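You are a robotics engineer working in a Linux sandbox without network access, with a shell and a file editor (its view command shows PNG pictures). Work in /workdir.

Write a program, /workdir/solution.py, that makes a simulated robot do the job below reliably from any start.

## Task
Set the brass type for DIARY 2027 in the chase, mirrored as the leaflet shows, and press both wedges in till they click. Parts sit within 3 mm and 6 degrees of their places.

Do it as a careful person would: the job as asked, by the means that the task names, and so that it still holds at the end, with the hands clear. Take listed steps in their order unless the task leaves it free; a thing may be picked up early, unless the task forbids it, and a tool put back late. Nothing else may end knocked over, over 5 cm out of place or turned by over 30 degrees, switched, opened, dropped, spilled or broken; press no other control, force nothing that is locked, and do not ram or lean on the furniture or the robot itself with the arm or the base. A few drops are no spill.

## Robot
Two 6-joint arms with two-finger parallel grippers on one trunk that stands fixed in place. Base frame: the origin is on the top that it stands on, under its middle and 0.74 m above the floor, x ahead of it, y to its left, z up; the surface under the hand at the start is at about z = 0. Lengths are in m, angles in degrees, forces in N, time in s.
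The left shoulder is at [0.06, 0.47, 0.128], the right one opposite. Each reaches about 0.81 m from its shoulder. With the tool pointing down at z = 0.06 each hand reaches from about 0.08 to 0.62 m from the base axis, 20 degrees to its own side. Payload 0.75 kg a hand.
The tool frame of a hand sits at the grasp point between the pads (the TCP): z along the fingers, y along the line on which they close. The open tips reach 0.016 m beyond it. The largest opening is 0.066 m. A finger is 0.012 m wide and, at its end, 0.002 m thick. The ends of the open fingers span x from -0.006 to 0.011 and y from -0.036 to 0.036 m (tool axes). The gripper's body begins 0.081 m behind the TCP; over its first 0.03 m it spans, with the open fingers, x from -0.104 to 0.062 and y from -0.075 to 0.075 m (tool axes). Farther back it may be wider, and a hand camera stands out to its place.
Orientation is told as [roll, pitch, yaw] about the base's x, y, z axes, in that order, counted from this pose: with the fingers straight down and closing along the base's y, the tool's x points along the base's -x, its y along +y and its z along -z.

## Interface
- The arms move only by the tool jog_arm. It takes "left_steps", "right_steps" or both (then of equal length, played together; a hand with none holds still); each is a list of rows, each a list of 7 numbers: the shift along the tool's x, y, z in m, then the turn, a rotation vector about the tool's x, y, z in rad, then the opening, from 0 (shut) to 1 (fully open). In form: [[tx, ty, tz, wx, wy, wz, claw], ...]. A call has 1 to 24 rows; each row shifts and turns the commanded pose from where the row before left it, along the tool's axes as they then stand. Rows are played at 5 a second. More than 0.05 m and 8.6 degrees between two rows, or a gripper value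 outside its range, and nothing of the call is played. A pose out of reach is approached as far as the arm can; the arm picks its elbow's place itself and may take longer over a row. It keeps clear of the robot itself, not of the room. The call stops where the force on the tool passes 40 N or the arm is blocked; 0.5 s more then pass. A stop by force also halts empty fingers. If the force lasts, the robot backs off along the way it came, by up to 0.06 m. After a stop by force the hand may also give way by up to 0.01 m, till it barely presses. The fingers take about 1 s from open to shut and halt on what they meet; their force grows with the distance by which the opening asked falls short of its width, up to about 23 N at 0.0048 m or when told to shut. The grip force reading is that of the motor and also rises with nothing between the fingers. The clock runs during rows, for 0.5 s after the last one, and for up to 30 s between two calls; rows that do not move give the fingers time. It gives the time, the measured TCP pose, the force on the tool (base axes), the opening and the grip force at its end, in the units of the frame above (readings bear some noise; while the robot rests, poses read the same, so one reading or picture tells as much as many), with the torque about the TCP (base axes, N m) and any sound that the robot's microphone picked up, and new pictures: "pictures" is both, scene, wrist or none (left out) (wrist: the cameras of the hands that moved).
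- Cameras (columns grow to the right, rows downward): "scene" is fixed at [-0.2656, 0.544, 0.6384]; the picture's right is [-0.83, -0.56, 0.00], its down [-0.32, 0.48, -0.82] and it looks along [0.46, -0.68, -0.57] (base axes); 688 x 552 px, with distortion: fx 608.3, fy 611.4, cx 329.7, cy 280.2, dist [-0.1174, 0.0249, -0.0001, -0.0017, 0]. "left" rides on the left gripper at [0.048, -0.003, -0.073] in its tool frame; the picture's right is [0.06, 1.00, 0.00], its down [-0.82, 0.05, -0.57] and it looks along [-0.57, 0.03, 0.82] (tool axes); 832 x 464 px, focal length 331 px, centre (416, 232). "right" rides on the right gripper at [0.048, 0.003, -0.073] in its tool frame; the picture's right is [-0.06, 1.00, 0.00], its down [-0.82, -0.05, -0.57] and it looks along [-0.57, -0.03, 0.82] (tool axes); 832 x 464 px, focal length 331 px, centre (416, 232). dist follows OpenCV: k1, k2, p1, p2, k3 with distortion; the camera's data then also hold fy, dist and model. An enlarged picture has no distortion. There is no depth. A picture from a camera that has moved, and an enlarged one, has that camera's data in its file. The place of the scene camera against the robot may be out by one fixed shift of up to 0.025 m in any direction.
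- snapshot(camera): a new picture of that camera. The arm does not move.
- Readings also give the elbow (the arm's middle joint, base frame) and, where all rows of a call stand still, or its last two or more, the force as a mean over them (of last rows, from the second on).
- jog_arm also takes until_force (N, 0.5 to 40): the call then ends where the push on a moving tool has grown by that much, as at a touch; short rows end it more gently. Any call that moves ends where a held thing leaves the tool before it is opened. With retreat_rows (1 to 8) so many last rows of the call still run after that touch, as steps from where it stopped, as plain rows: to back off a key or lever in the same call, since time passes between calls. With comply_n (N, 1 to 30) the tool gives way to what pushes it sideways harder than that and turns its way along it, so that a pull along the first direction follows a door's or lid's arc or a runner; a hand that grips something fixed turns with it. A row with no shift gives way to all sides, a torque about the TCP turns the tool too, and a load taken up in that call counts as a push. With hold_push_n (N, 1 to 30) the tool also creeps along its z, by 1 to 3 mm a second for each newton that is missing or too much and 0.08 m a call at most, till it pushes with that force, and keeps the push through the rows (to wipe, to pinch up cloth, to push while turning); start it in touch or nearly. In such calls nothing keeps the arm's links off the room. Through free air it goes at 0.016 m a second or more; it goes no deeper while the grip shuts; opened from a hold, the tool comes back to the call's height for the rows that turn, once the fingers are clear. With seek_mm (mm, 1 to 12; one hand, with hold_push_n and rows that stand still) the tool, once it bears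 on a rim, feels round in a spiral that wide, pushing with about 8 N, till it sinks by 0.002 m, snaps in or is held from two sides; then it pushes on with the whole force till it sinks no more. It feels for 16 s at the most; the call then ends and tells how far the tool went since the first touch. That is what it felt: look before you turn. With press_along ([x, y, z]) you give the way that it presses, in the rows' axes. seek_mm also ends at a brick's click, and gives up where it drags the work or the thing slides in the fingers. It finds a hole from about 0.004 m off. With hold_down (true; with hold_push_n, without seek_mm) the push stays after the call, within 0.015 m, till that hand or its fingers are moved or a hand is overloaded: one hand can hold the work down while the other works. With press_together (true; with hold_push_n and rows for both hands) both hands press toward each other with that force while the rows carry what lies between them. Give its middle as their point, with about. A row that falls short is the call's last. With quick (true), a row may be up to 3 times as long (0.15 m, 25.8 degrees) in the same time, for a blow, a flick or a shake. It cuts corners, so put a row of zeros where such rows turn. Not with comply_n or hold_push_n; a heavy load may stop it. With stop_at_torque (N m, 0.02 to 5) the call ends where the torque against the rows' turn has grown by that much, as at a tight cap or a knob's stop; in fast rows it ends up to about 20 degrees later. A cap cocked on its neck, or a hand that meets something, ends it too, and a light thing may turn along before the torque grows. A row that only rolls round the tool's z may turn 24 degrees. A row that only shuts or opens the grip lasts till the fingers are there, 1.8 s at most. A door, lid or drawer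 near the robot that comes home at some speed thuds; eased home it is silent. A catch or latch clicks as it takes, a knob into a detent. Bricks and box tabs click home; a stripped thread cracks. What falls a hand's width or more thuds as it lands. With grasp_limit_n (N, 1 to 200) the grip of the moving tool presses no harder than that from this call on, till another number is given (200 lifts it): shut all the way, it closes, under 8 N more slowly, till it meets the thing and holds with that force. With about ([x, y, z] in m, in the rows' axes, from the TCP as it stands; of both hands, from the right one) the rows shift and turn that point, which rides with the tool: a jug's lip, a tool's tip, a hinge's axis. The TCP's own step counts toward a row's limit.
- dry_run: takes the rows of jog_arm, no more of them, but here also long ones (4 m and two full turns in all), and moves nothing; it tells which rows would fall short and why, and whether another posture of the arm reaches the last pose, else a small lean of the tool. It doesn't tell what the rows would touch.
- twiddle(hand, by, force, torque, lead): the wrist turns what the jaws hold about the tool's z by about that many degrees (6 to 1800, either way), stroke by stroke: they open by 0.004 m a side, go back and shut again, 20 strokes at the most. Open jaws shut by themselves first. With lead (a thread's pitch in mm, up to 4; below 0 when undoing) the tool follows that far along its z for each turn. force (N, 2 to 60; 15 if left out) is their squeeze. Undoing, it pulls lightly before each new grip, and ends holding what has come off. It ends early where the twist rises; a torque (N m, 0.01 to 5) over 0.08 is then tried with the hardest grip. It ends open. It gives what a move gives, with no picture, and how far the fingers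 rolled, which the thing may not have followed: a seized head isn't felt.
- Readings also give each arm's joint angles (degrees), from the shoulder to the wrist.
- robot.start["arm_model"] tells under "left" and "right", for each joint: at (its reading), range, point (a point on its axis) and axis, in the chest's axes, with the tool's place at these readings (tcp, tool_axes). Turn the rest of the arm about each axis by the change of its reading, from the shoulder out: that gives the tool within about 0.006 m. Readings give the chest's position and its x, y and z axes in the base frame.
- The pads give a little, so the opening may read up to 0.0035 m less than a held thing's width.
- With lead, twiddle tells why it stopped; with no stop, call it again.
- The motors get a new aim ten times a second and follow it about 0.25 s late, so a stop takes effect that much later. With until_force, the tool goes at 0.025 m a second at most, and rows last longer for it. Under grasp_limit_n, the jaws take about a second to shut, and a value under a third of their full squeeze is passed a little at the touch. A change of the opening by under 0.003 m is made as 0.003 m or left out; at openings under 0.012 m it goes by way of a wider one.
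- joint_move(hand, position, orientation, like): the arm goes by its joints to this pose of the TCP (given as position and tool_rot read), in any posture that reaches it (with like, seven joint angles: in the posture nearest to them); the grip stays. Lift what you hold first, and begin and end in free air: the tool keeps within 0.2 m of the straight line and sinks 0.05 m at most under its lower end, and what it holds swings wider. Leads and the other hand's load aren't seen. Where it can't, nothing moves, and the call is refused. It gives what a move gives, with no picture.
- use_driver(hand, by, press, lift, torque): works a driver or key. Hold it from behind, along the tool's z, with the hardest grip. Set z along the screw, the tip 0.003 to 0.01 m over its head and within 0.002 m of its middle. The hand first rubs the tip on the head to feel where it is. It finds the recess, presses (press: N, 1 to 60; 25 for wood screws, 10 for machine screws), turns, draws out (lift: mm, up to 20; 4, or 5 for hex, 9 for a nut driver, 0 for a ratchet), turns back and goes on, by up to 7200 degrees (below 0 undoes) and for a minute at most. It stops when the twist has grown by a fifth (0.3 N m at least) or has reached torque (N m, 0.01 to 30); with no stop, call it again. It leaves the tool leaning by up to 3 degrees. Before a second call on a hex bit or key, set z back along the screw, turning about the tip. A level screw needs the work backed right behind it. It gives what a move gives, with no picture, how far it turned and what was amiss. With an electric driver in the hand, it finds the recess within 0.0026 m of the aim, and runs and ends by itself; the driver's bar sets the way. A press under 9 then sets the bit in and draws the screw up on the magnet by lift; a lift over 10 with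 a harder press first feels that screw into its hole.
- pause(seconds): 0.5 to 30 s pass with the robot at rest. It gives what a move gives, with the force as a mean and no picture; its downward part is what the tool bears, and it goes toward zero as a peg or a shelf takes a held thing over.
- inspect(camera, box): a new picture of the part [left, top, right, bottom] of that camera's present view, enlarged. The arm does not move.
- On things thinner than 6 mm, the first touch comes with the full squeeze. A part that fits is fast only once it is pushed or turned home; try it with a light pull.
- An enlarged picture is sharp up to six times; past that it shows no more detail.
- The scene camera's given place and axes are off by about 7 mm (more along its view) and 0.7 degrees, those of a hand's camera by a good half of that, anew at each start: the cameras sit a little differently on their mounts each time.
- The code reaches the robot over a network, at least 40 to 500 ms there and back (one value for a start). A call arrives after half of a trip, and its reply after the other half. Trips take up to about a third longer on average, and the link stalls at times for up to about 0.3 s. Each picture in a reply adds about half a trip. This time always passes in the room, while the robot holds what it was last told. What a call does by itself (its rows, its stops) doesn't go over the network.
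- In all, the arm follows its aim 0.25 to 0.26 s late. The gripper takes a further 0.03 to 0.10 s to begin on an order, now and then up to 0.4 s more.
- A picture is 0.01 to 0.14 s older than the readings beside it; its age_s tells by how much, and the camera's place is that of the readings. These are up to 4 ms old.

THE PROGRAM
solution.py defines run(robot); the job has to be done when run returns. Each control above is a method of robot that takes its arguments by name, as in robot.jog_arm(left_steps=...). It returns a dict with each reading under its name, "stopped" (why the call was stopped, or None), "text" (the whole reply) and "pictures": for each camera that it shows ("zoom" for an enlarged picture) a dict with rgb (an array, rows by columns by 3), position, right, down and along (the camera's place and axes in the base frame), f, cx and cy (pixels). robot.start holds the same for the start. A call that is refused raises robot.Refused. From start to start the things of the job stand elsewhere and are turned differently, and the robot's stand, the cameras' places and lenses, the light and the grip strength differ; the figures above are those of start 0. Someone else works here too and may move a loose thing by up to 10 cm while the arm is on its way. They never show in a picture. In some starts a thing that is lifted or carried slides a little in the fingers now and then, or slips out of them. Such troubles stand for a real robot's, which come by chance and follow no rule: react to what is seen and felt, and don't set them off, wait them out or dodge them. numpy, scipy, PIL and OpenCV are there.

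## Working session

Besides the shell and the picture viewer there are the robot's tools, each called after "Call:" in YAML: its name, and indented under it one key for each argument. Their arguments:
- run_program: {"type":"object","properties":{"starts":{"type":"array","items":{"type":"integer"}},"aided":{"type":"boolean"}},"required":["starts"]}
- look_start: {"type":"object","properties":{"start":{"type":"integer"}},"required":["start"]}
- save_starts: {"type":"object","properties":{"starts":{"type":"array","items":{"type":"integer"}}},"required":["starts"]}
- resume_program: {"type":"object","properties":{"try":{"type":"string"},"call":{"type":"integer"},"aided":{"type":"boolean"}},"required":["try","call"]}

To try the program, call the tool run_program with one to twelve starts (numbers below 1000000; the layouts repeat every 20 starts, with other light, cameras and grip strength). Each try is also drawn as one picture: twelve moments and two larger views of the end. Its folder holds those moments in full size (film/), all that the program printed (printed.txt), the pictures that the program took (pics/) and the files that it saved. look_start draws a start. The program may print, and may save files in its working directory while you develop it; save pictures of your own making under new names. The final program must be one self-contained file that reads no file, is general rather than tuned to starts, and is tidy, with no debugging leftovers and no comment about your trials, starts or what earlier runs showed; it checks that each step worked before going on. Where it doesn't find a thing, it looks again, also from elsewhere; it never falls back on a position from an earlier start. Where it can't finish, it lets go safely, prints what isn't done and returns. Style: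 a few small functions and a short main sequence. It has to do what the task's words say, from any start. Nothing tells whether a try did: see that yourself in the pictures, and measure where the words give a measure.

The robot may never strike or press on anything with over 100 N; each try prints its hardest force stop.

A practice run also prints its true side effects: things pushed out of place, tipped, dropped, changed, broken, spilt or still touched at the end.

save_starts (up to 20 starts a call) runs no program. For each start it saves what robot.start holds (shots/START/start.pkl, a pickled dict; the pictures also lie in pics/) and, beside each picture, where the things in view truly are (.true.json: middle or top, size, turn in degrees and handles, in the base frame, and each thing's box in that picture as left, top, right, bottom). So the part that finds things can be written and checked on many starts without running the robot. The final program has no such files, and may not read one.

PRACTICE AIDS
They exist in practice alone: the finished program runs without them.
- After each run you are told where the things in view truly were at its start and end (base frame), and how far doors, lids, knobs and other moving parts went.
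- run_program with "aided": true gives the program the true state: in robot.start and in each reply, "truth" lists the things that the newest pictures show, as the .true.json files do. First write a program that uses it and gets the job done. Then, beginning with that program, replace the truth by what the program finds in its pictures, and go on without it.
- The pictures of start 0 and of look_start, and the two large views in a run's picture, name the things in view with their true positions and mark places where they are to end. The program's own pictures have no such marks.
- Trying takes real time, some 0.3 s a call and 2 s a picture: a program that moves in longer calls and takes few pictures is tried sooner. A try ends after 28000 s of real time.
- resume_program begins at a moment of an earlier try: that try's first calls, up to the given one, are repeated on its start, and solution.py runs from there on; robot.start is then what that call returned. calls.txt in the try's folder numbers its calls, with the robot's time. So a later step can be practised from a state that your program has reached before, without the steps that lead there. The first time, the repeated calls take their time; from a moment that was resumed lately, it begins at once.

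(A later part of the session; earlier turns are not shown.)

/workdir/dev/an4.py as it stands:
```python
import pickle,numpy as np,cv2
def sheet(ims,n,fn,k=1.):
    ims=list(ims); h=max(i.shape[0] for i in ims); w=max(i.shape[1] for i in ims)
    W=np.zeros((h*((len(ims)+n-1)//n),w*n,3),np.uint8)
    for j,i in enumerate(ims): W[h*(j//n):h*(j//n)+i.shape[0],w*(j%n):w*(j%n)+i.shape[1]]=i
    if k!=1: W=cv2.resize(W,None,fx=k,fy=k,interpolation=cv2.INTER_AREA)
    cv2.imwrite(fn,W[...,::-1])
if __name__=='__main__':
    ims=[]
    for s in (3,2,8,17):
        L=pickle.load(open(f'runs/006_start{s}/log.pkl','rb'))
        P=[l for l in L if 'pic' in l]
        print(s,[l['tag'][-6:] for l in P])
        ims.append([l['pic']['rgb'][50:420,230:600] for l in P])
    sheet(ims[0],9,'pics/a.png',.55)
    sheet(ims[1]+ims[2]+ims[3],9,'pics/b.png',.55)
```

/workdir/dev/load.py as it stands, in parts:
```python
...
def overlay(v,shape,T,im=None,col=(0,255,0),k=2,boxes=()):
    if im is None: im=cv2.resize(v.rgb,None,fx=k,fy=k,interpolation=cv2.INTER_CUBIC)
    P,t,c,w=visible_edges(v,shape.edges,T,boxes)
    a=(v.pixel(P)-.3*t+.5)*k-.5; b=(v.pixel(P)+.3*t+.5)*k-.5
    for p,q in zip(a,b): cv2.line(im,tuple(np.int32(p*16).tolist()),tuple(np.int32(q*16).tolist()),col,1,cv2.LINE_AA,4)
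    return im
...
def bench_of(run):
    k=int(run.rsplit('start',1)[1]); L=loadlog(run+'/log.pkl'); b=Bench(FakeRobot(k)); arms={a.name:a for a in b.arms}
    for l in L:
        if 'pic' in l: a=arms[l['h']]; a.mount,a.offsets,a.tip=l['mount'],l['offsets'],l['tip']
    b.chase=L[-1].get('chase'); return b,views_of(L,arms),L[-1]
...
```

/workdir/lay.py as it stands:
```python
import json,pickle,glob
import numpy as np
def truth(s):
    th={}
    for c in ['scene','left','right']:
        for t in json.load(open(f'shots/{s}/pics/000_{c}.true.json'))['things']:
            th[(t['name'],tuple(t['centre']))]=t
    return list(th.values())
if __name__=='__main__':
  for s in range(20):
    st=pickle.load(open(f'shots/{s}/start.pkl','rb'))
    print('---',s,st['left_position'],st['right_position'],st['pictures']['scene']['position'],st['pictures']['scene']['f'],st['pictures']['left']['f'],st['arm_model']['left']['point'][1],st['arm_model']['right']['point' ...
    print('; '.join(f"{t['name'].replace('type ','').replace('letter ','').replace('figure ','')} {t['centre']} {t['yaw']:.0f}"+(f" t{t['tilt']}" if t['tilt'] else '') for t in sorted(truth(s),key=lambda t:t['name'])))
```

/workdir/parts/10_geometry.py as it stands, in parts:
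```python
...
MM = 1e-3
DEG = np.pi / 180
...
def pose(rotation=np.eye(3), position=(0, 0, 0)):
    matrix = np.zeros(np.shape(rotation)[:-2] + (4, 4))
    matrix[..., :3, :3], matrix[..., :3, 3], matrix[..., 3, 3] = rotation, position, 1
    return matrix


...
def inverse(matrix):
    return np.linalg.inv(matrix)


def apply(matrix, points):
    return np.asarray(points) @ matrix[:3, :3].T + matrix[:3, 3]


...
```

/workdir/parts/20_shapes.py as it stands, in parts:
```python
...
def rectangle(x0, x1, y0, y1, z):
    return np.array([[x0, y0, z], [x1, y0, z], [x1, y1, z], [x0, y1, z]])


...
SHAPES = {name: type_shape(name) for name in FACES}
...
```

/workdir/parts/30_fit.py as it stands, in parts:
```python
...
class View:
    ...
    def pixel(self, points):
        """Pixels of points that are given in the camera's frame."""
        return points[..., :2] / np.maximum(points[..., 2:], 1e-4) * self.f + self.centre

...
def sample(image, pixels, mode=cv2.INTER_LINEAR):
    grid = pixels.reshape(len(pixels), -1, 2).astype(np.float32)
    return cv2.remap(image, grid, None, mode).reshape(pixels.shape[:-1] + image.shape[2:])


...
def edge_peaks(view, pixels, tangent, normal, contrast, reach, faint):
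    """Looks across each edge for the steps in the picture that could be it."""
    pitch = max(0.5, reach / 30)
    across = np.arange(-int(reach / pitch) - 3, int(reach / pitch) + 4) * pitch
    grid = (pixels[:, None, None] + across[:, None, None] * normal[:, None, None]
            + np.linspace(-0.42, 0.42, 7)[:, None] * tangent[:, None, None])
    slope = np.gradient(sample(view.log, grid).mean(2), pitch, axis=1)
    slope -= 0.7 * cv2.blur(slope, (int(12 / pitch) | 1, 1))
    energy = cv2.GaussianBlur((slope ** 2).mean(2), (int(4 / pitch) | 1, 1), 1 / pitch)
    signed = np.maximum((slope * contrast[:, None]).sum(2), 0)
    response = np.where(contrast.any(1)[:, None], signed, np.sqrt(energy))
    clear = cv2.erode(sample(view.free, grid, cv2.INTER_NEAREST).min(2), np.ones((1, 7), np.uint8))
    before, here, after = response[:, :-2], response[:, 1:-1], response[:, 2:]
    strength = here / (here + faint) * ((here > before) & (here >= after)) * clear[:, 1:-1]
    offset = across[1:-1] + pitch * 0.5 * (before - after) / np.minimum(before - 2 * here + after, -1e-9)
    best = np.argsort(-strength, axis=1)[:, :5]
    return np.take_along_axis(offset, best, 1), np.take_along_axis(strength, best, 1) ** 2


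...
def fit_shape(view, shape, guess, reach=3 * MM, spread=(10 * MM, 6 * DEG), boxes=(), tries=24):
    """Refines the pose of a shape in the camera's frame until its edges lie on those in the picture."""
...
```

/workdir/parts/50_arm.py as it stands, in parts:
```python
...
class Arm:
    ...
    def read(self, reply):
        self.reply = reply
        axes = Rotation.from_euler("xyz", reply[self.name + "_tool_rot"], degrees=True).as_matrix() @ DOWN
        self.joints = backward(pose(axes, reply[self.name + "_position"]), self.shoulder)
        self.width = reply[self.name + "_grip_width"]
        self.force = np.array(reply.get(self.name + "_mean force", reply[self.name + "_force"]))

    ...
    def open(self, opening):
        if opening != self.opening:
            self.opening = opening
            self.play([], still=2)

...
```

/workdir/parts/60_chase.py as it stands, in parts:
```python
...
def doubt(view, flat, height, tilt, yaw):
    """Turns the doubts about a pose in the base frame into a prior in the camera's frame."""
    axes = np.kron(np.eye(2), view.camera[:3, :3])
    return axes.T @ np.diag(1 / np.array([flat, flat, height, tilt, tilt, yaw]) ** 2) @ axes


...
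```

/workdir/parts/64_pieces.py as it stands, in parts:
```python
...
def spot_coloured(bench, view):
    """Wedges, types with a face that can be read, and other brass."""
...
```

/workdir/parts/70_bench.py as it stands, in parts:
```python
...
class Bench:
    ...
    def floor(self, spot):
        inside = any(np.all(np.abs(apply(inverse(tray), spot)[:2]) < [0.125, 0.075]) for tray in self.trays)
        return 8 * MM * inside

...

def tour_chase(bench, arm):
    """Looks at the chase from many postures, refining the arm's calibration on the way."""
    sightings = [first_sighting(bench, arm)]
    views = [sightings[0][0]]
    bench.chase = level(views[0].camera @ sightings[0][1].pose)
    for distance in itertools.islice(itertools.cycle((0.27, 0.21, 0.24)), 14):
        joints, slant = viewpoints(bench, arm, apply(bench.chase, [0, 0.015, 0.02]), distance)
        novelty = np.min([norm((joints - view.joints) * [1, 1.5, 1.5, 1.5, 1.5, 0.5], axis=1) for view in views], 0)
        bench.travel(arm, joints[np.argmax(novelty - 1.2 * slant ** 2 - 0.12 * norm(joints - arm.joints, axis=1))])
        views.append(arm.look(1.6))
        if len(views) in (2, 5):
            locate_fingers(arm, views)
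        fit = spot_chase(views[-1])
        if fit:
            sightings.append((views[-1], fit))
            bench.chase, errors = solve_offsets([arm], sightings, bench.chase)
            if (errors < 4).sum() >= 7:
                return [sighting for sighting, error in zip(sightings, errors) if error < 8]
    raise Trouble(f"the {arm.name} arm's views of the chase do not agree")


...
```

Call:
run_program:
  starts: [2,6,8,17,18]

```text
start 2: the program ran to its end; ended at 288 s after 107 calls; force stops 0; side effects: none; picture: runs/010_start2/film.png
truly, at the start (base frame, m): type chase middle [0.254, 0.128, 0.01], turned -88.0 degrees; type letter d middle [0.216, 0.51, 0.012], turned -43.0 degrees; type letter i middle [0.361, 0.447, 0.02], turned -121.0 degrees; type letter a middle [0.378, 0.518, 0.012], turned -41.0 degrees; type letter r middle [0.551, 0.4, 0.012], turned -152.0 degrees; type letter y middle [0.363, 0.398, 0.02], turned 83.0 degrees; type figure two middle [0.452, 0.027, 0.012], turned 149.0 degrees; type figure nought middle [0.241, 0.0, 0.016], turned 42.0 degrees; type figure two middle [0.449, -0.031, 0.012], turned 129.0 degrees; type figure seven middle [0.16, -0.083, 0.012], turned -152.0 degrees; blank quad middle [0.327, -0.032, 0.018], turned -172.0 degrees; locking wedge middle [0.42, 0.086, 0.007], turned -145.0 degrees; locking wedge middle [0.36, 0.112, 0.007], turned -13.0 degrees; type letter p middle [0.28, 0.432, 0.02], turned -90.0 degrees; type letter e middle [0.341, 0.321, 0.02], turned -91.0 degrees; letter galley middle [0.314, 0.349, 0.007], turned -93.0 degrees
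truly, at the end (base frame, m): type chase middle [0.254, 0.128, 0.01], turned -88.0 degrees; type letter d middle [0.216, 0.51, 0.012], turned -43.0 degrees; type letter i middle [0.361, 0.447, 0.02], turned -121.0 degrees; type letter a middle [0.378, 0.518, 0.012], turned -41.0 degrees; type letter r middle [0.551, 0.4, 0.012], turned -152.0 degrees; type letter y middle [0.285, 0.377, 0.02], turned 84.0 degrees; type figure two middle [0.452, 0.027, 0.012], turned 149.0 degrees; type figure nought middle [0.241, 0.0, 0.016], turned 42.0 degrees; type figure two middle [0.449, -0.031, 0.012], turned 129.0 degrees; type figure seven middle [0.16, -0.083, 0.012], turned -152.0 degrees; blank quad middle [0.327, -0.032, 0.018], turned -172.0 degrees; locking wedge middle [0.42, 0.086, 0.007], turned -145.0 degrees; locking wedge middle [0.36, 0.112, 0.007], turned -13.0 degrees; type letter p middle [0.28, 0.432, 0.02], turned -90.0 degrees; letter galley middle [0.314, 0.349, 0.007], turned -93.0 degrees; type letter e middle [0.341, 0.321, 0.02], turned -91.0 degrees

start 6: the program ran to its end; ended at 371 s after 111 calls; force stops 0; side effects: none; picture: runs/010_start6/film.png
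truly, at the start (base frame, m): type chase middle [0.352, 0.042, 0.01], turned -173.0 degrees; type letter d middle [0.499, 0.028, 0.012], turned 177.0 degrees; type letter i middle [0.281, 0.329, 0.006], turned 109.0 degrees; type letter a middle [0.5, 0.163, 0.012], turned 161.0 degrees; type letter r middle [0.431, 0.472, 0.012], turned 104.0 degrees; type letter y middle [0.268, 0.44, 0.012], turned -88.0 degrees; type figure two middle [0.21, -0.188, 0.012], turned 64.0 degrees; type figure nought middle [0.489, -0.124, 0.012], turned 120.0 degrees; type figure two middle [0.18, -0.093, 0.012], turned -142.0 degrees; type figure seven middle [0.209, -0.043, 0.012], turned -47.0 degrees; blank quad middle [0.442, -0.315, 0.018], turned 35.0 degrees; locking wedge middle [0.358, -0.085, 0.007], turned -49.0 degrees; locking wedge middle [0.208, 0.086, 0.007], turned 1.0 degrees; type figure six middle [0.368, -0.199, 0.02], turned -84.0 degrees; figure galley middle [0.412, -0.259, 0.007], turned -84.0 degrees; type letter e middle [0.403, 0.233, 0.02], turned -89.0 degrees
truly, at the end (base frame, m): type chase middle [0.352, 0.042, 0.01], turned -173.0 degrees; type letter d middle [0.499, 0.028, 0.012], turned 177.0 degrees; type letter i middle [0.281, 0.329, 0.006], turned 109.0 degrees; type letter a middle [0.5, 0.163, 0.012], turned 161.0 degrees; type letter r middle [0.431, 0.472, 0.012], turned 104.0 degrees; type letter y middle [0.268, 0.44, 0.012], turned -88.0 degrees; type figure two middle [0.21, -0.188, 0.012], turned 64.0 degrees; type figure nought middle [0.489, -0.124, 0.012], turned 120.0 degrees; type figure two middle [0.18, -0.093, 0.012], turned -142.0 degrees; type figure seven middle [0.209, -0.043, 0.012], turned -47.0 degrees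; blank quad middle [0.442, -0.315, 0.018], turned 35.0 degrees; locking wedge middle [0.358, -0.085, 0.007], turned -49.0 degrees; locking wedge middle [0.208, 0.086, 0.007], turned 1.0 degrees; figure galley middle [0.412, -0.259, 0.007], turned -84.0 degrees; type figure six middle [0.368, -0.199, 0.02], turned -84.0 degrees; type letter p middle [0.337, 0.341, 0.02], turned -87.0 degrees

start 8: the program ran to its end; ended at 335 s after 120 calls; force stops 0; side effects: none; picture: runs/010_start8/film.png
truly, at the start (base frame, m): type chase middle [0.168, 0.085, 0.01], turned 26.0 degrees; type letter d middle [0.44, 0.005, 0.012], turned -128.0 degrees; type letter i middle [0.427, 0.204, 0.006], turned 13.0 degrees; type letter a middle [0.351, 0.225, 0.02], turned -9.0 degrees; type letter r middle [0.338, 0.488, 0.012], turned 67.0 degrees; type letter y middle [0.565, 0.289, 0.012], turned 120.0 degrees; type figure two middle [0.463, -0.046, 0.012], turned -15.0 degrees; type figure nought middle [0.228, -0.184, 0.02], turned -98.0 degrees; type figure two middle [0.308, 0.0, 0.012], turned -63.0 degrees; type figure seven middle [0.425, -0.213, 0.012], turned 138.0 degrees; blank quad middle [0.275, -0.218, 0.018], turned -54.0 degrees; locking wedge middle [0.156, 0.224, 0.007], turned -40.0 degrees; locking wedge middle [0.305, 0.145, 0.007], turned -145.0 degrees; type letter e middle [0.353, 0.283, 0.02], turned -89.0 degrees; type figure six middle [0.226, -0.139, 0.02], turned -74.0 degrees; figure galley middle [0.281, -0.19, 0.007], turned -74.0 degrees
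truly, at the end (base frame, m): type chase middle [0.168, 0.085, 0.01], turned 26.0 degrees; type letter d middle [0.44, 0.005, 0.012], turned -128.0 degrees; type letter i middle [0.427, 0.204, 0.006], turned 13.0 degrees; type letter a middle [0.351, 0.225, 0.02], turned -9.0 degrees; type letter r middle [0.338, 0.488, 0.012], turned 67.0 degrees; type letter y middle [0.565, 0.289, 0.012], turned 120.0 degrees; type figure two middle [0.463, -0.046, 0.012], turned -15.0 degrees; type figure nought middle [0.228, -0.184, 0.02], turned -98.0 degrees; type figure two middle [0.308, 0.0, 0.012], turned -63.0 degrees; type figure seven middle [0.425, -0.213, 0.012], turned 138.0 degrees; blank quad middle [0.275, -0.218, 0.018], turned -54.0 degrees; locking wedge middle [0.156, 0.224, 0.007], turned -40.0 degrees; locking wedge middle [0.305, 0.145, 0.007], turned -145.0 degrees; type letter e middle [0.353, 0.283, 0.02], turned -89.0 degrees; letter galley middle [0.325, 0.31, 0.007], turned -90.0 degrees; type letter p middle [0.287, 0.391, 0.02], turned -87.0 degrees

start 17: the program ran to its end; ended at 348 s after 110 calls; force stops 0; side effects: none; picture: runs/010_start17/film.png
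truly, at the start (base frame, m): type chase middle [0.241, -0.034, 0.01], turned -93.0 degrees; type letter d middle [0.131, 0.099, 0.012], turned -19.0 degrees; type letter i middle [0.458, 0.287, 0.012], turned 85.0 degrees; type letter a middle [0.451, 0.181, 0.012], turned 45.0 degrees; type letter r middle [0.326, -0.044, 0.012], turned -157.0 degrees; type letter y middle [0.506, 0.228, 0.012], turned 108.0 degrees; type figure two middle [0.408, -0.1, 0.012], turned 120.0 degrees; type figure nought middle [0.123, -0.149, 0.012], turned -102.0 degrees; type figure two middle [0.217, -0.212, 0.012], turned 41.0 degrees; type figure seven middle [0.493, -0.324, 0.012], turned -4.0 degrees; blank quad middle [0.24, -0.324, 0.015], turned -84.0 degrees; locking wedge middle [0.088, -0.006, 0.007], turned 83.0 degrees; locking wedge middle [0.384, -0.039, 0.007], turned -42.0 degrees; type letter e middle [0.353, 0.183, 0.02], turned -89.0 degrees; letter galley middle [0.325, 0.21, 0.007], turned -90.0 degrees; type figure six middle [0.287, -0.216, 0.02], turned -90.0 degrees
truly, at the end (base frame, m): type chase middle [0.241, -0.034, 0.01], turned -93.0 degrees; type letter d middle [0.131, 0.099, 0.012], turned -19.0 degrees; type letter i middle [0.458, 0.287, 0.012], turned 85.0 degrees; type letter a middle [0.451, 0.181, 0.012], turned 45.0 degrees; type letter r middle [0.326, -0.044, 0.012], turned -157.0 degrees; type letter y middle [0.506, 0.228, 0.012], turned 108.0 degrees; type figure two middle [0.408, -0.1, 0.012], turned 120.0 degrees; type figure nought middle [0.123, -0.149, 0.012], turned -102.0 degrees; type figure two middle [0.217, -0.212, 0.012], turned 41.0 degrees; type figure seven middle [0.493, -0.324, 0.012], turned -4.0 degrees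; blank quad middle [0.24, -0.324, 0.015], turned -84.0 degrees; locking wedge middle [0.088, -0.006, 0.007], turned 83.0 degrees; locking wedge middle [0.384, -0.039, 0.007], turned -42.0 degrees; figure galley middle [0.325, -0.28, 0.007], turned -90.0 degrees; type figure six middle [0.287, -0.216, 0.02], turned -90.0 degrees

start 18: the program ran to its end; ended at 327 s after 114 calls; force stops 0; side effects: none; picture: runs/010_start18/film.png
truly, at the start (base frame, m): type chase middle [0.255, 0.013, 0.01], turned 90.0 degrees; type letter d middle [0.405, 0.383, 0.012], turned 177.0 degrees; type letter i middle [0.469, 0.228, 0.012], turned -121.0 degrees; type letter a middle [0.423, 0.166, 0.012], turned 148.0 degrees; type letter r middle [0.21, 0.266, 0.02], turned 101.0 degrees; type letter y middle [0.339, 0.111, 0.012], turned 60.0 degrees; type figure two middle [0.44, 0.046, 0.012], turned -74.0 degrees; type figure nought middle [0.207, -0.316, 0.012], turned -114.0 degrees; type figure two middle [0.36, 0.031, 0.012], turned 174.0 degrees; type figure seven middle [0.289, -0.154, 0.016], turned 60.0 degrees; blank quad middle [0.375, -0.228, 0.018], turned 154.0 degrees; locking wedge middle [0.531, 0.332, 0.007], turned 89.0 degrees; locking wedge middle [0.233, -0.138, 0.007], turned 95.0 degrees; type figure six middle [0.342, -0.188, 0.02], turned -86.0 degrees; type letter e middle [0.312, 0.257, 0.02], turned -95.0 degrees; figure galley middle [0.384, -0.25, 0.007], turned -86.0 degrees
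truly, at the end (base frame, m): type chase middle [0.255, 0.013, 0.01], turned 90.0 degrees; type letter d middle [0.405, 0.383, 0.012], turned 177.0 degrees; type letter i middle [0.469, 0.228, 0.012], turned -121.0 degrees; type letter a middle [0.423, 0.166, 0.012], turned 148.0 degrees; type letter r middle [0.21, 0.266, 0.02], turned 101.0 degrees; type letter y middle [0.339, 0.111, 0.012], turned 60.0 degrees; type figure two middle [0.44, 0.046, 0.012], turned -74.0 degrees; type figure nought middle [0.207, -0.316, 0.012], turned -114.0 degrees; type figure two middle [0.36, 0.031, 0.012], turned 174.0 degrees; type figure seven middle [0.289, -0.154, 0.016], turned 60.0 degrees; blank quad middle [0.375, -0.228, 0.018], turned 154.0 degrees; locking wedge middle [0.531, 0.332, 0.007], turned 89.0 degrees; locking wedge middle [0.233, -0.138, 0.007], turned 95.0 degrees; figure galley middle [0.384, -0.25, 0.007], turned -86.0 degrees; type figure six middle [0.342, -0.188, 0.02], turned -86.0 degrees; type letter p middle [0.257, 0.371, 0.02], turned -93.0 degrees
```

```bash
cd /workdir && for k in 2 6 8 17 18; do echo "== $k"; grep -E 'examine|True|False|trouble' runs/010_start$k/notes.txt | cut -c1-170; done
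```

```text
== 2
   examine I 26 [4.6] [np.float64(0.34)] [353.1 451.3  21.9   0.3  -0.1  59.2]
I True [353.1 451.3  21.9   0.3  -0.1  59.2]
   examine 7 27 [10.2] [np.float64(0.41)] [ 156.8  -79.6   11.8    0.1   -0.  -152. ]
7 True [ 156.8  -79.6   11.8    0.1   -0.  -152. ]
   examine 0 28 [8.7] [np.float64(0.4)] [236.9   2.7  17.9  -9.  -13.5  41.9]
0 True [236.9   2.7  17.9  -9.  -13.5  41.9]
   examine wedge 29 [19.4 12.5 11.6 10.8  9.5  5.9] [np.float64(0.46), np.float64(0.4), np.float64(0.39), np.float64(0.37), np.float64(0.35), np.float64(0.33)] [ 356.5  1
wedge True [ 356.5  115.5    6.8 -179.6   89.6  -12.6]
   examine wedge 30 [24.2 14.4  6.9  6.4  0.2 -0.5] [np.float64(0.47), np.float64(0.36), np.float64(0.3), np.float64(0.27), np.float64(0.23), np.float64(0.22)] [416.9  90
wedge True [416.9  90.8   6.4 -13.8  89.5  21.5]
   examine quad 31 [17.5 12.9 11.  10.9 10.   9. ] [np.float64(0.69), np.float64(0.57), np.float64(0.53), np.float64(0.53), np.float64(0.51), np.float64(0.49)] [326.1 -28
quad True [326.1 -28.6  19.9  -1.3  -0.2   8.3]
   examine quad 32 [ 1.2  0.3 -1.3 -2.  -2.2 -2.8] [np.float64(0.28), np.float64(0.26), np.float64(0.22), np.float64(0.16), np.float64(0.16), np.float64(0.15)] [ 338.4  4
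   examine quad 33 [ 2.6 -0.7 -1.2 -1.5 -3.2 -5.7] [np.float64(0.23), np.float64(0.26), np.float64(0.17), np.float64(0.25), np.float64(0.23), np.float64(0.11)] [340.9 482
   examine quad 34 [ 2.6 -0.6 -0.7 -5.  -5.6 -9.7] [np.float64(0.27), np.float64(0.2), np.float64(0.29), np.float64(0.1), np.float64(0.12), np.float64(0.1)] [340.8 481.9 
   examine quad 35 [  1.9  -2.4  -4.   -8.2  -9.4 -14.3] [np.float64(0.23), np.float64(0.21), np.float64(0.17), np.float64(0.18), np.float64(0.17), np.float64(0.15)] [343
quad False [338.1 485.9   9.5  -1.2  -1.2  86.7]
== 6
   examine 0 26 [7.8] [np.float64(0.36)] [ 487.3 -125.9   15.6    2.1   -0.5  119.5]
0 True [ 487.3 -125.9   15.6    2.1   -0.5  119.5]
   examine 7 27 [8.6] [np.float64(0.41)] [207.9 -45.2  14.7  -0.4   0.6 -47. ]
7 True [207.9 -45.2  14.7  -0.4   0.6 -47. ]
   examine wedge 28 [26.9  9.8  5.1  4.5  3.6  2.6] [np.float64(0.51), np.float64(0.31), np.float64(0.26), np.float64(0.25), np.float64(0.3), np.float64(0.26)] [ 356.7  -
wedge True [ 356.7  -85.7    6.6  103.7   90.  -125.9]
   examine wedge 29 [17.9  8.   7.2  5.7  2.9  0.5] [np.float64(0.41), np.float64(0.29), np.float64(0.28), np.float64(0.29), np.float64(0.26), np.float64(0.24)] [205.8  8
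wedge True [205.8  84.6   6.4 129.3  89.8 -50.2]
   examine I 30 [ 2.4 -0.9 -1.6 -2.  -2.5 -3.3] [np.float64(0.32), np.float64(0.24), np.float64(0.16), np.float64(0.2), np.float64(0.18), np.float64(0.17)] [278.5 327.5  
   examine I 31 [  7.3   2.6  -5.1  -5.5  -6.3 -12.4] [np.float64(0.3), np.float64(0.32), np.float64(0.17), np.float64(0.18), np.float64(0.08), np.float64(0.05)] [278.5 3
I True [278.5 327.9   5.8 125.8  89.9 -45.6]
   examine quad 32 [15.4 11.6 10.6  8.5  8.4  4.7] [np.float64(0.54), np.float64(0.47), np.float64(0.45), np.float64(0.41), np.float64(0.41), np.float64(0.33)] [ 441.9 -3
   examine quad 33 [35.7 27.8 20.3 19.2  5.4  2.4] [np.float64(0.6), np.float64(0.58), np.float64(0.41), np.float64(0.45), np.float64(0.18), np.float64(0.15)] [ 441.9 -31
quad True [ 441.9 -315.1   18.1   -0.4   -0.3   35.4]
   examine quad 34 [-4.4 -4.7 -4.9 -5.5 -5.6 -5.7] [np.float64(0.15), np.float64(0.15), np.float64(0.14), np.float64(0.06), np.float64(0.06), np.float64(0.13)] [-10.1 550
quad False [-12.3 551.4  10.7  -1.5  -1.1  51.8]
== 8
   examine 0 27 [10.9] [np.float64(0.42)] [ 227.  -185.    21.7   -0.4    0.2   81.5]
0 True [ 227.  -185.    21.7   -0.4    0.2   81.5]
   examine 7 28 [10.3] [np.float64(0.42)] [ 423.8 -213.8   13.7    0.7    0.5  138.2]
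7 True [ 423.8 -213.8   13.7    0.7    0.5  138.2]
   examine wedge 29 [23.9 12.4 10.8  9.7  8.4  6.2] [np.float64(0.52), np.float64(0.4), np.float64(0.37), np.float64(0.36), np.float64(0.34), np.float64(0.31)] [154.9 222
wedge True [154.9 222.5   6.3 124.4  89.6 -96.3]
   examine wedge 30 [24.9 13.3  7.7  6.9  1.4  1.3] [np.float64(0.48), np.float64(0.35), np.float64(0.31), np.float64(0.28), np.float64(0.25), np.float64(0.25)] [304.1 14
wedge True [304.1 142.4   6.3 123.7  89.8 158.8]
   examine I 31 [ 4.4  1.2  0.6  0.5 -1.8 -2. ] [np.float64(0.4), np.float64(0.3), np.float64(0.25), np.float64(0.26), np.float64(0.2), np.float64(0.2)] [425.7 202.3   7.
   examine I 32 [ 6.   2.  -0.  -2.4 -7.9 -9.6] [np.float64(0.3), np.float64(0.23), np.float64(0.19), np.float64(0.15), np.float64(0.09), np.float64(0.08)] [425.8 199.   
brass False [423.8 201.9  12.    0.    0.    0. ]
   examine quad 33 [16.5 16.4  9.9  8.6  7.2  4.4] [np.float64(0.56), np.float64(0.52), np.float64(0.5), np.float64(0.47), np.float64(0.38), np.float64(0.33)] [ 274.8 -21
   examine quad 34 [36.2 19.3 14.7 14.2 14.2 11.5] [np.float64(0.59), np.float64(0.41), np.float64(0.44), np.float64(0.19), np.float64(0.29), np.float64(0.32)] [ 274.  -2
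quad True [ 274.  -218.2   19.6    0.1    0.2  125.8]
   examine quad 35 [3.3 3.1 2.8 2.2 2.1 1.7] [np.float64(0.34), np.float64(0.33), np.float64(0.32), np.float64(0.31), np.float64(0.3), np.float64(0.29)] [409.3 234.6  14.
   examine quad 36 [3.8 2.5 2.4 1.9 1.3 1.1] [np.float64(0.21), np.float64(0.24), np.float64(0.19), np.float64(0.19), np.float64(0.19), np.float64(0.17)] [409.3 232.8  12
   examine quad 37 [ 5.1  4.2  4.1  0.2 -2.8 -3.4] [np.float64(0.29), np.float64(0.29), np.float64(0.27), np.float64(0.17), np.float64(0.16), np.float64(0.15)] [406.4 233
   examine quad 38 [ 7.9  3.9  2.4 -0.3 -4.1 -4.2] [np.float64(0.32), np.float64(0.19), np.float64(0.21), np.float64(0.19), np.float64(0.18), np.float64(0.17)] [407.1 232
quad True [407.1 232.3   9.4   2.1  60.3   1. ]
== 17
   examine 0 26 [9.1] [np.float64(0.39)] [ 130.4 -148.6   13.6   -0.5    0.3   78.6]
0 True [ 130.4 -148.6   13.6   -0.5    0.3   78.6]
   examine 7 27 [10.4] [np.float64(0.43)] [ 498.9 -323.6   13.9   -0.9   -0.    -4.2]
7 True [ 498.9 -323.6   13.9   -0.9   -0.    -4.2]
   examine I 28 [5.5] [np.float64(0.36)] [462.3 289.1  16.2  -0.4   0.7 -95.1]
I True [462.3 289.1  16.2  -0.4   0.7 -95.1]
   examine wedge 29 [19.1  5.4  4.8  4.2  3.4  3.4] [np.float64(0.42), np.float64(0.26), np.float64(0.26), np.float64(0.27), np.float64(0.27), np.float64(0.27)] [ 94.5  -
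wedge True [ 94.5  -6.9   5.9 122.6  89.8  25.5]
   examine wedge 30 [24.4 10.9 10.   9.8  9.   5.7] [np.float64(0.49), np.float64(0.35), np.float64(0.37), np.float64(0.36), np.float64(0.33), np.float64(0.3)] [ 391.5  -
wedge True [ 391.5  -38.1    7.7 -130.9   89.8    7.6]
   examine quad 31 [ 3.2  0.7  0.7 -0.7 -0.9 -1.1] [np.float64(0.33), np.float64(0.27), np.float64(0.22), np.float64(0.18), np.float64(0.23), np.float64(0.22)] [ 244.3 -3
   examine quad 32 [ 6.7  0.6 -0.2 -0.7 -1.6 -2.3] [np.float64(0.34), np.float64(0.2), np.float64(0.23), np.float64(0.24), np.float64(0.23), np.float64(0.22)] [ 244.6 -32
quad True [ 244.6 -326.5    7.5    0.    -8.7    6. ]
   examine quad 33 [ 1.4  1.3 -5.7 -5.8 -6.  -6.3] [np.float64(0.29), np.float64(0.28), np.float64(0.05), np.float64(0.05), np.float64(0.12), np.float64(0.04)] [ -5.7 556
   examine quad 34 [ -2.8  -3.9  -9.7 -13.6 -14.7 -15. ] [np.float64(0.12), np.float64(0.1), np.float64(0.16), np.float64(0.06), np.float64(0.06), np.float64(0.06)] [-10.
quad False [ -0.4 555.4  10.2  -0.2  -1.7   5.2]
== 18
   examine 0 26 [10.7] [np.float64(0.41)] [ 207.1 -316.2   13.8    0.9   -0.4 -114.3]
0 True [ 207.1 -316.2   13.8    0.9   -0.4 -114.3]
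   examine I 27 [5.7] [np.float64(0.36)] [ 472.4  229.6   15.    -0.1    0.4 -121.1]
I True [ 472.4  229.6   15.    -0.1    0.4 -121.1]
   examine 7 28 [11.] [np.float64(0.44)] [ 291.2 -154.8   16.8  -15.6  -10.8   59.9]
7 True [ 291.2 -154.8   16.8  -15.6  -10.8   59.9]
   examine wedge 29 [20.5 10.   5.2  3.1  2.8  2.8] [np.float64(0.44), np.float64(0.33), np.float64(0.3), np.float64(0.27), np.float64(0.26), np.float64(0.26)] [534.6 333
wedge True [534.6 333.3   8.2 111.6  89.8  20. ]
   examine wedge 30 [24.7 11.6  6.3  4.9  3.8  2.9] [np.float64(0.47), np.float64(0.33), np.float64(0.3), np.float64(0.3), np.float64(0.24), np.float64(0.27)] [ 235.  -13
wedge True [ 235.  -138.     7.   149.4   89.7   64.6]
   examine quad 31 [17.8 14.5 13.4 13.  13.   7. ] [np.float64(0.55), np.float64(0.53), np.float64(0.5), np.float64(0.5), np.float64(0.5), np.float64(0.43)] [ 376.2 -229.
   examine quad 32 [37.8 21.8 21.6 15.6 12.8 10.3] [np.float64(0.63), np.float64(0.41), np.float64(0.36), np.float64(0.41), np.float64(0.2), np.float64(0.16)] [ 376.4 -22
quad True [ 376.4 -228.1   20.8    0.7   -0.2  152.9]
   examine quad 33 [-4.  -4.2 -4.4 -4.7 -4.8 -4.8] [np.float64(0.16), np.float64(0.16), np.float64(0.15), np.float64(0.15), np.float64(0.14), np.float64(0.14)] [ -19.4  5
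quad False [-19.3 540.6  10.2   2.3   0.3  45. ]
```

```bash
cd /workdir && cat > dev/t11.py <<'EOF'
exec(open('/workdir/dev/load.py').read())
def note(*a): pass
from lay import truth
ims=[]
for k,n,name,p in [(2,27,'7',[156.8,-79.6,11.8,0.1,0,-152]),(6,26,'0',[487.3,-125.9,15.6,2.1,-0.5,119.5]),(17,28,'I',[462.3,289.1,16.2,-0.4,0.7,-95.1]),(18,28,'7',[291.2,-154.8,16.8,-15.6,-10.8,59.9]),
     (6,30,'I',[278.5,327.9,5.8,125.8,89.9,-45.6]),(6,31,'I',[278.5,327.9,5.8,125.8,89.9,-45.6]),(8,31,None,0),(8,32,None,0),(17,31,'quad',[244.6,-326.5,7.5,0,-8.7,6]),(17,32,'quad',[244.6,-326.5,7.5,0,-8.7,6]),(8,33,'quad',[274,-218.2,19.6,0.1,0.2,125.8]),(2,29,'wedge',[356.5,115.5,6.8,-179.6,89.6,-12.6])]:
    b,V,_=bench_of(f'runs/010_start{k}'); v=V[n]
    im=v.rgb.copy()
    if name:
        T=pose(Rotation.from_euler('xyz',p[3:],degrees=True).as_matrix(),np.array(p[:3])*MM)
        im=overlay(v,SHAPES[name],inverse(v.camera)@T)
    else: im=cv2.resize(im,None,fx=2,fy=2,interpolation=cv2.INTER_CUBIC)
    ims.append(im[464-240:464+240,832-240:832+240] if v.centre[1]<9999 else im)
    if name:
        c=(v.pixel((inverse(v.camera)@T)[:3,3])*2).astype(int); c=np.clip(c,240,[1664-240,928-240]); ims[-1]=im[c[1]-240:c[1]+240,c[0]-240:c[0]+240]
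sheet(ims,4,'pics/a.png',0.9)
EOF
python dev/t11.py
```

```text
(no output)
```

View /workdir/pics/a.png

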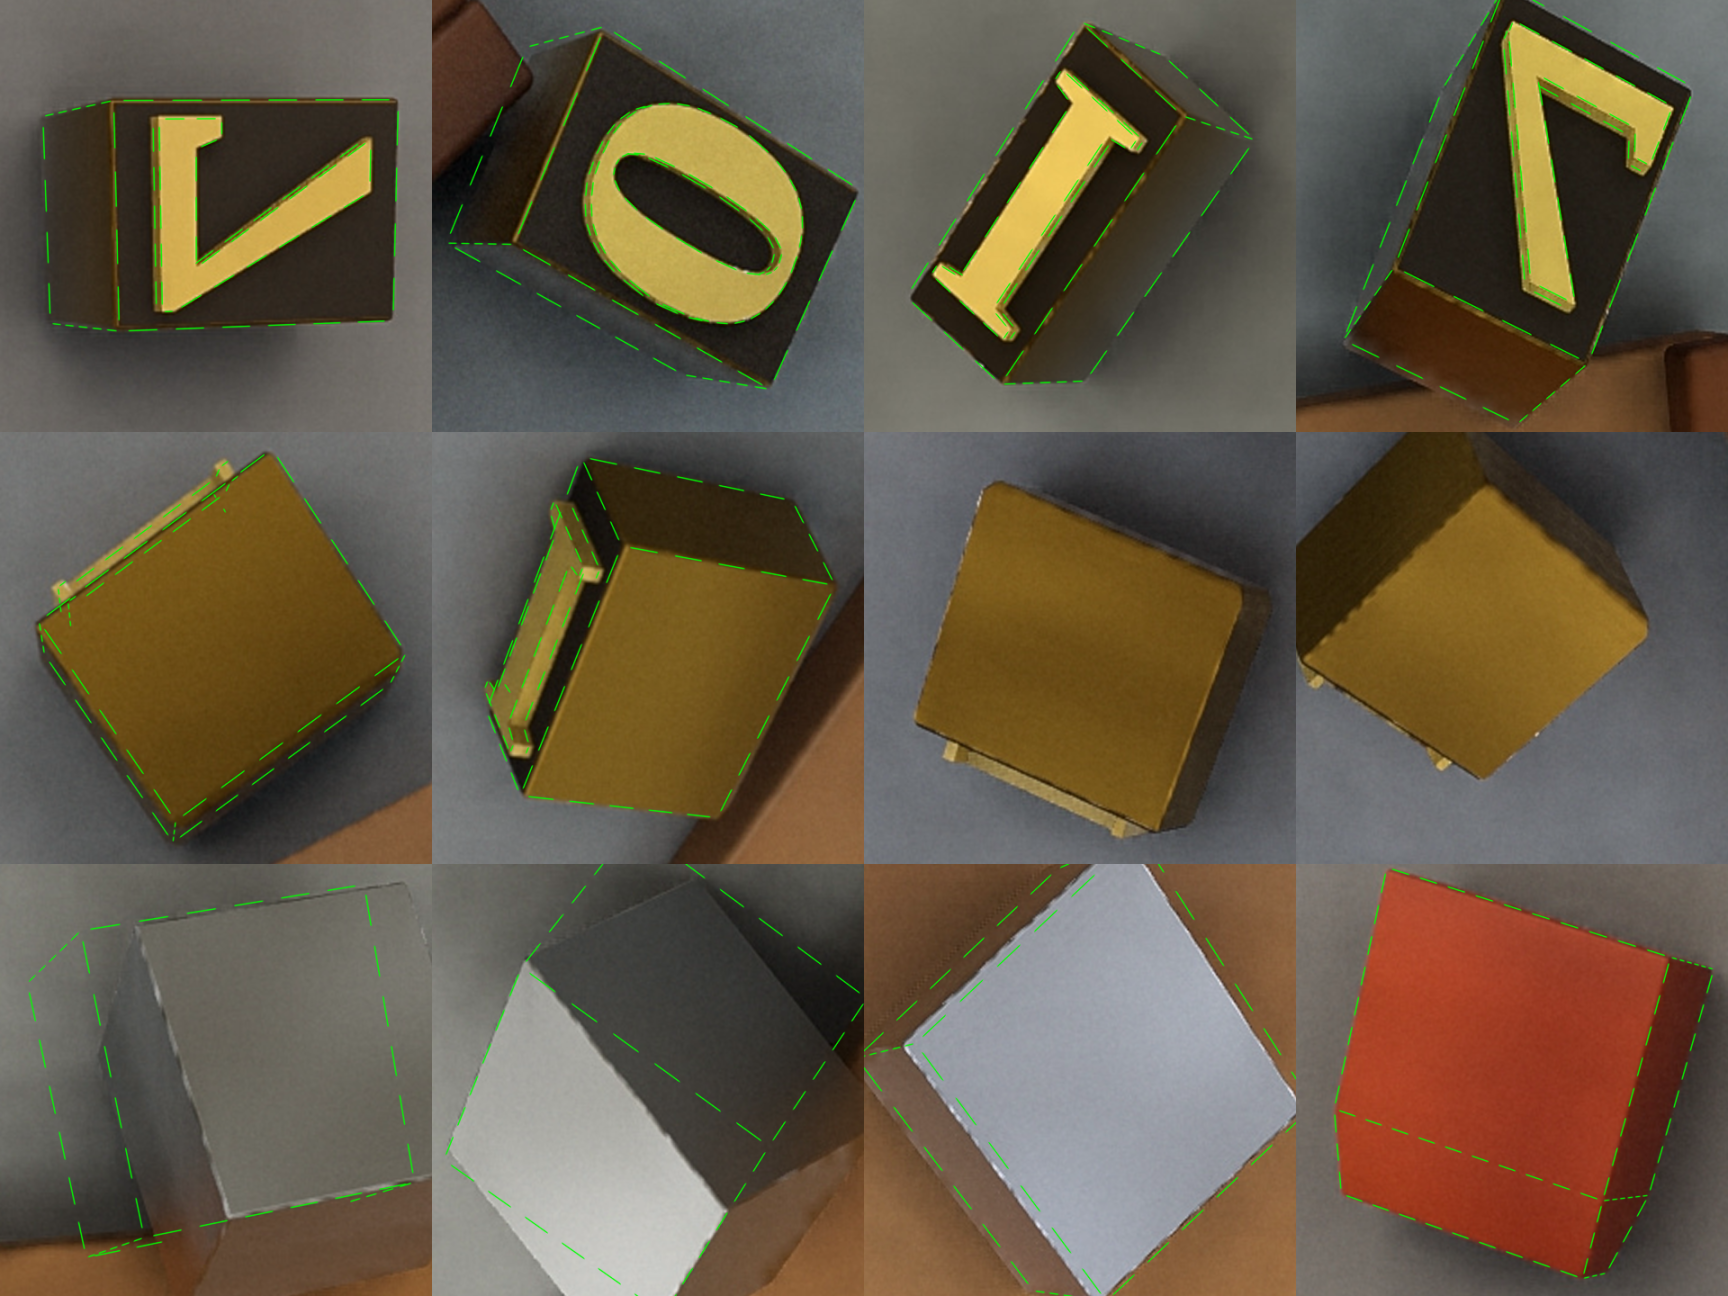

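```bash
cd /workdir && cat > dev/t12.py <<'EOF'
exec(open('/workdir/dev/load.py').read())
def note(*a): pass
from lay import truth
src=open('parts/30_fit.py').read()
old='''    slope = np.gradient(sample(view.log, grid).mean(2), pitch, axis=1)
'''
def variant(p):
    if p is None: exec(src,globals()); return
    exec(src.replace(old,f'''    profile = ((sample(view.smooth, grid) + 20) ** {p}).mean(2)
    slope = np.gradient(profile, pitch, axis=1) / cv2.blur(profile, (int(14 / pitch) | 1, 1)) / {p}
'''),globals())
D=[]
for k in (2,6,8,17,18):
    b,V,e=bench_of(f'runs/010_start{k}'); b.trays=e['trays']; b.leaflet=e['leaflet']
    for v in V:
        if v.tag in('exam 0','exam 7','exam I'):
            P=[p for p in spot_coloured(b,v) if p.name==v.tag[-1]]
            if P: D.append((k,b,v,P[0]))
    D.append((k,b,[v for v in V if v.tag in('tour_chase',)],None))
for p in (None,0.5,1,1.5,2.2):
    variant(p); out=[];ch=[]
    for k,b,v,P in D:
        if P is None:
            for w in v[::3]:
                f=fit_shape(w,SHAPES['chase'],inverse(w.camera)@b.chase,2*MM); ch.append(((w.camera@f.pose)[2,3]*1e3,f.score))
            continue
        f=fit_shape(v,SHAPES[P.name],inverse(v.camera)@P.pose,3*MM,doubt(v,5*MM,20*MM,8*DEG,10*DEG))
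        f=fit_shape(v,SHAPES[P.name],f.pose,1*MM,doubt(v,5*MM,20*MM,8*DEG,10*DEG))
        T=v.camera@f.pose; out.append(f"{P.name}:{(T[2,3]-b.floor(T[:3,3]))*1e3-11.5:.1f}/{f.score:.2f}")
    print(p,' '.join(out),'chase',np.round(np.median(ch,0),2))
EOF
python dev/t12.py
```

```text
None I:2.5/0.34 7:1.6/0.45 0:6.5/0.40 0:3.3/0.36 7:3.2/0.42 0:2.3/0.42 7:2.2/0.42 0:2.1/0.39 7:2.4/0.42 I:4.8/0.36 0:2.4/0.41 I:3.5/0.36 7:4.0/0.40 chase [0.18 0.44]
0.5 I:2.3/0.35 7:1.6/0.50 0:6.6/0.43 0:3.0/0.39 7:3.0/0.44 0:2.1/0.44 7:2.3/0.43 0:2.1/0.41 7:2.2/0.45 I:5.3/0.38 0:2.3/0.43 I:3.3/0.38 7:5.6/0.46 chase [0.17 0.45]
1 I:4.2/0.39 7:1.7/0.54 0:6.6/0.46 0:2.7/0.43 7:2.7/0.47 0:2.0/0.46 7:2.4/0.48 0:2.0/0.45 7:2.1/0.50 I:5.0/0.43 0:2.1/0.44 I:3.2/0.43 7:5.8/0.48 chase [0.11 0.47]
1.5 I:2.0/0.43 7:1.6/0.57 0:6.6/0.58 0:2.5/0.47 7:2.4/0.49 0:1.9/0.48 7:2.4/0.52 0:2.0/0.48 7:2.1/0.53 I:4.9/0.46 0:1.9/0.45 I:3.1/0.48 7:6.3/0.51 chase [0.09 0.49]
2.2 I:1.9/0.47 7:1.6/0.58 0:6.6/0.61 0:2.4/0.50 7:1.6/0.49 0:1.8/0.47 7:2.4/0.53 0:1.9/0.48 7:2.2/0.54 I:4.8/0.46 0:2.0/0.44 I:3.1/0.50 7:6.2/0.52 chase [0.05 0.51]
```

```bash
cd /workdir && python - <<'EOF'
p='/workdir/parts/30_fit.py'; s=open(p).read()
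s=s.replace('''    slope = np.gradient(sample(view.log, grid).mean(2), pitch, axis=1)
''','''    light = ((sample(view.smooth, grid) + 20) ** 2).mean(2)
    slope = np.gradient(light, pitch, axis=1) / cv2.blur(2 * light, (int(14 / pitch) | 1, 1))
''')
open(p,'w').write(s)
EOF
cat > dev/t13.py <<'EOF'
exec(open('/workdir/dev/load.py').read())
def note(*a): pass
ims=[]
for k in (2,6,8,17,18):
    b,V,e=bench_of(f'runs/010_start{k}'); b.trays=e['trays']; b.leaflet=e['leaflet']
    for v in V:
        if v.tag in('exam 0','exam 7','exam I'):
            P=[p for p in spot_coloured(b,v) if p.name==v.tag[-1]]
            if not P or (k,v.tag[-1]) in ((2,'0'),(18,'7')): continue
            P=P[0]; sh=SHAPES[P.name]
            f=fit_shape(v,sh,inverse(v.camera)@P.pose,3*MM,doubt(v,5*MM,.01*MM,.01*DEG,10*DEG))
            T=v.camera@f.pose
            g=np.dstack(np.meshgrid(np.arange(-13,13,.05),np.arange(15,-15,-.05)))*MM
            im=sample(v.rgb,v.pixel(apply(f.pose,np.dstack([g,np.full(g.shape[:2],.0115)]))),cv2.INTER_CUBIC)
            im2=sample(v.rgb,v.pixel(apply(f.pose,np.dstack([g,np.full(g.shape[:2],.010)]))),cv2.INTER_CUBIC)
            G=im[...,1].astype(float); m=G>(np.percentile(G[150:450,200:320],90)+45)/2
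            area=m[100:500,int(260-sh.half[0]/MM*20+12):int(260+sh.half[0]/MM*20-12)].sum()*.0025
            model=sum(s*cv2.contourArea(np.float32(r)) for s,r in zip((1,-1),sh.rings)); per=sum(cv2.arcLength(np.float32(r),True) for r in sh.rings)
            rows=np.flatnonzero(m[90:510,200:320].any(1))
            print(k,P.name,'area',round(area,1),round(model,1),'dil',round((area-model)/per,2),'height',np.ptp(rows)*.05,'zoom',round(v.f/f.pose[2,3]/1e3,1))
            for r in sh.rings: cv2.polylines(im,[np.int32((r*[1,-1]+[13,15])*20*16)],True,(0,255,0),1,cv2.LINE_AA,4)
            h=sh.half/MM; cv2.rectangle(im2,(int((13-h[0])*20),50),(int((13+h[0])*20),550),(0,255,0),1)
            if len(ims)<8: ims+=[im,im2]
sheet(ims,4,'pics/a.png',0.8)
EOF
python dev/t13.py
```

```text
2 I area 84.4 79.9 dil 0.08 height 18.650000000000002 zoom 6.4
2 7 area 100.5 95.7 dil 0.06 height 18.6 zoom 6.4
6 0 area 168.3 157.0 dil 0.13 height 19.1 zoom 6.4
6 7 area 103.9 95.7 dil 0.11 height 18.7 zoom 6.4
8 0 area 172.3 157.0 dil 0.17 height 18.900000000000002 zoom 6.4
8 7 area 104.6 95.7 dil 0.12 height 19.1 zoom 6.4
17 0 area 171.1 157.0 dil 0.16 height 18.900000000000002 zoom 6.4
17 7 area 105.8 95.7 dil 0.14 height 19.150000000000002 zoom 6.4
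17 I area 90.9 79.9 dil 0.18 height 19.150000000000002 zoom 6.4
18 0 area 173.1 157.0 dil 0.18 height 18.7 zoom 6.4
18 I area 86.3 79.9 dil 0.11 height 19.3 zoom 6.4
```

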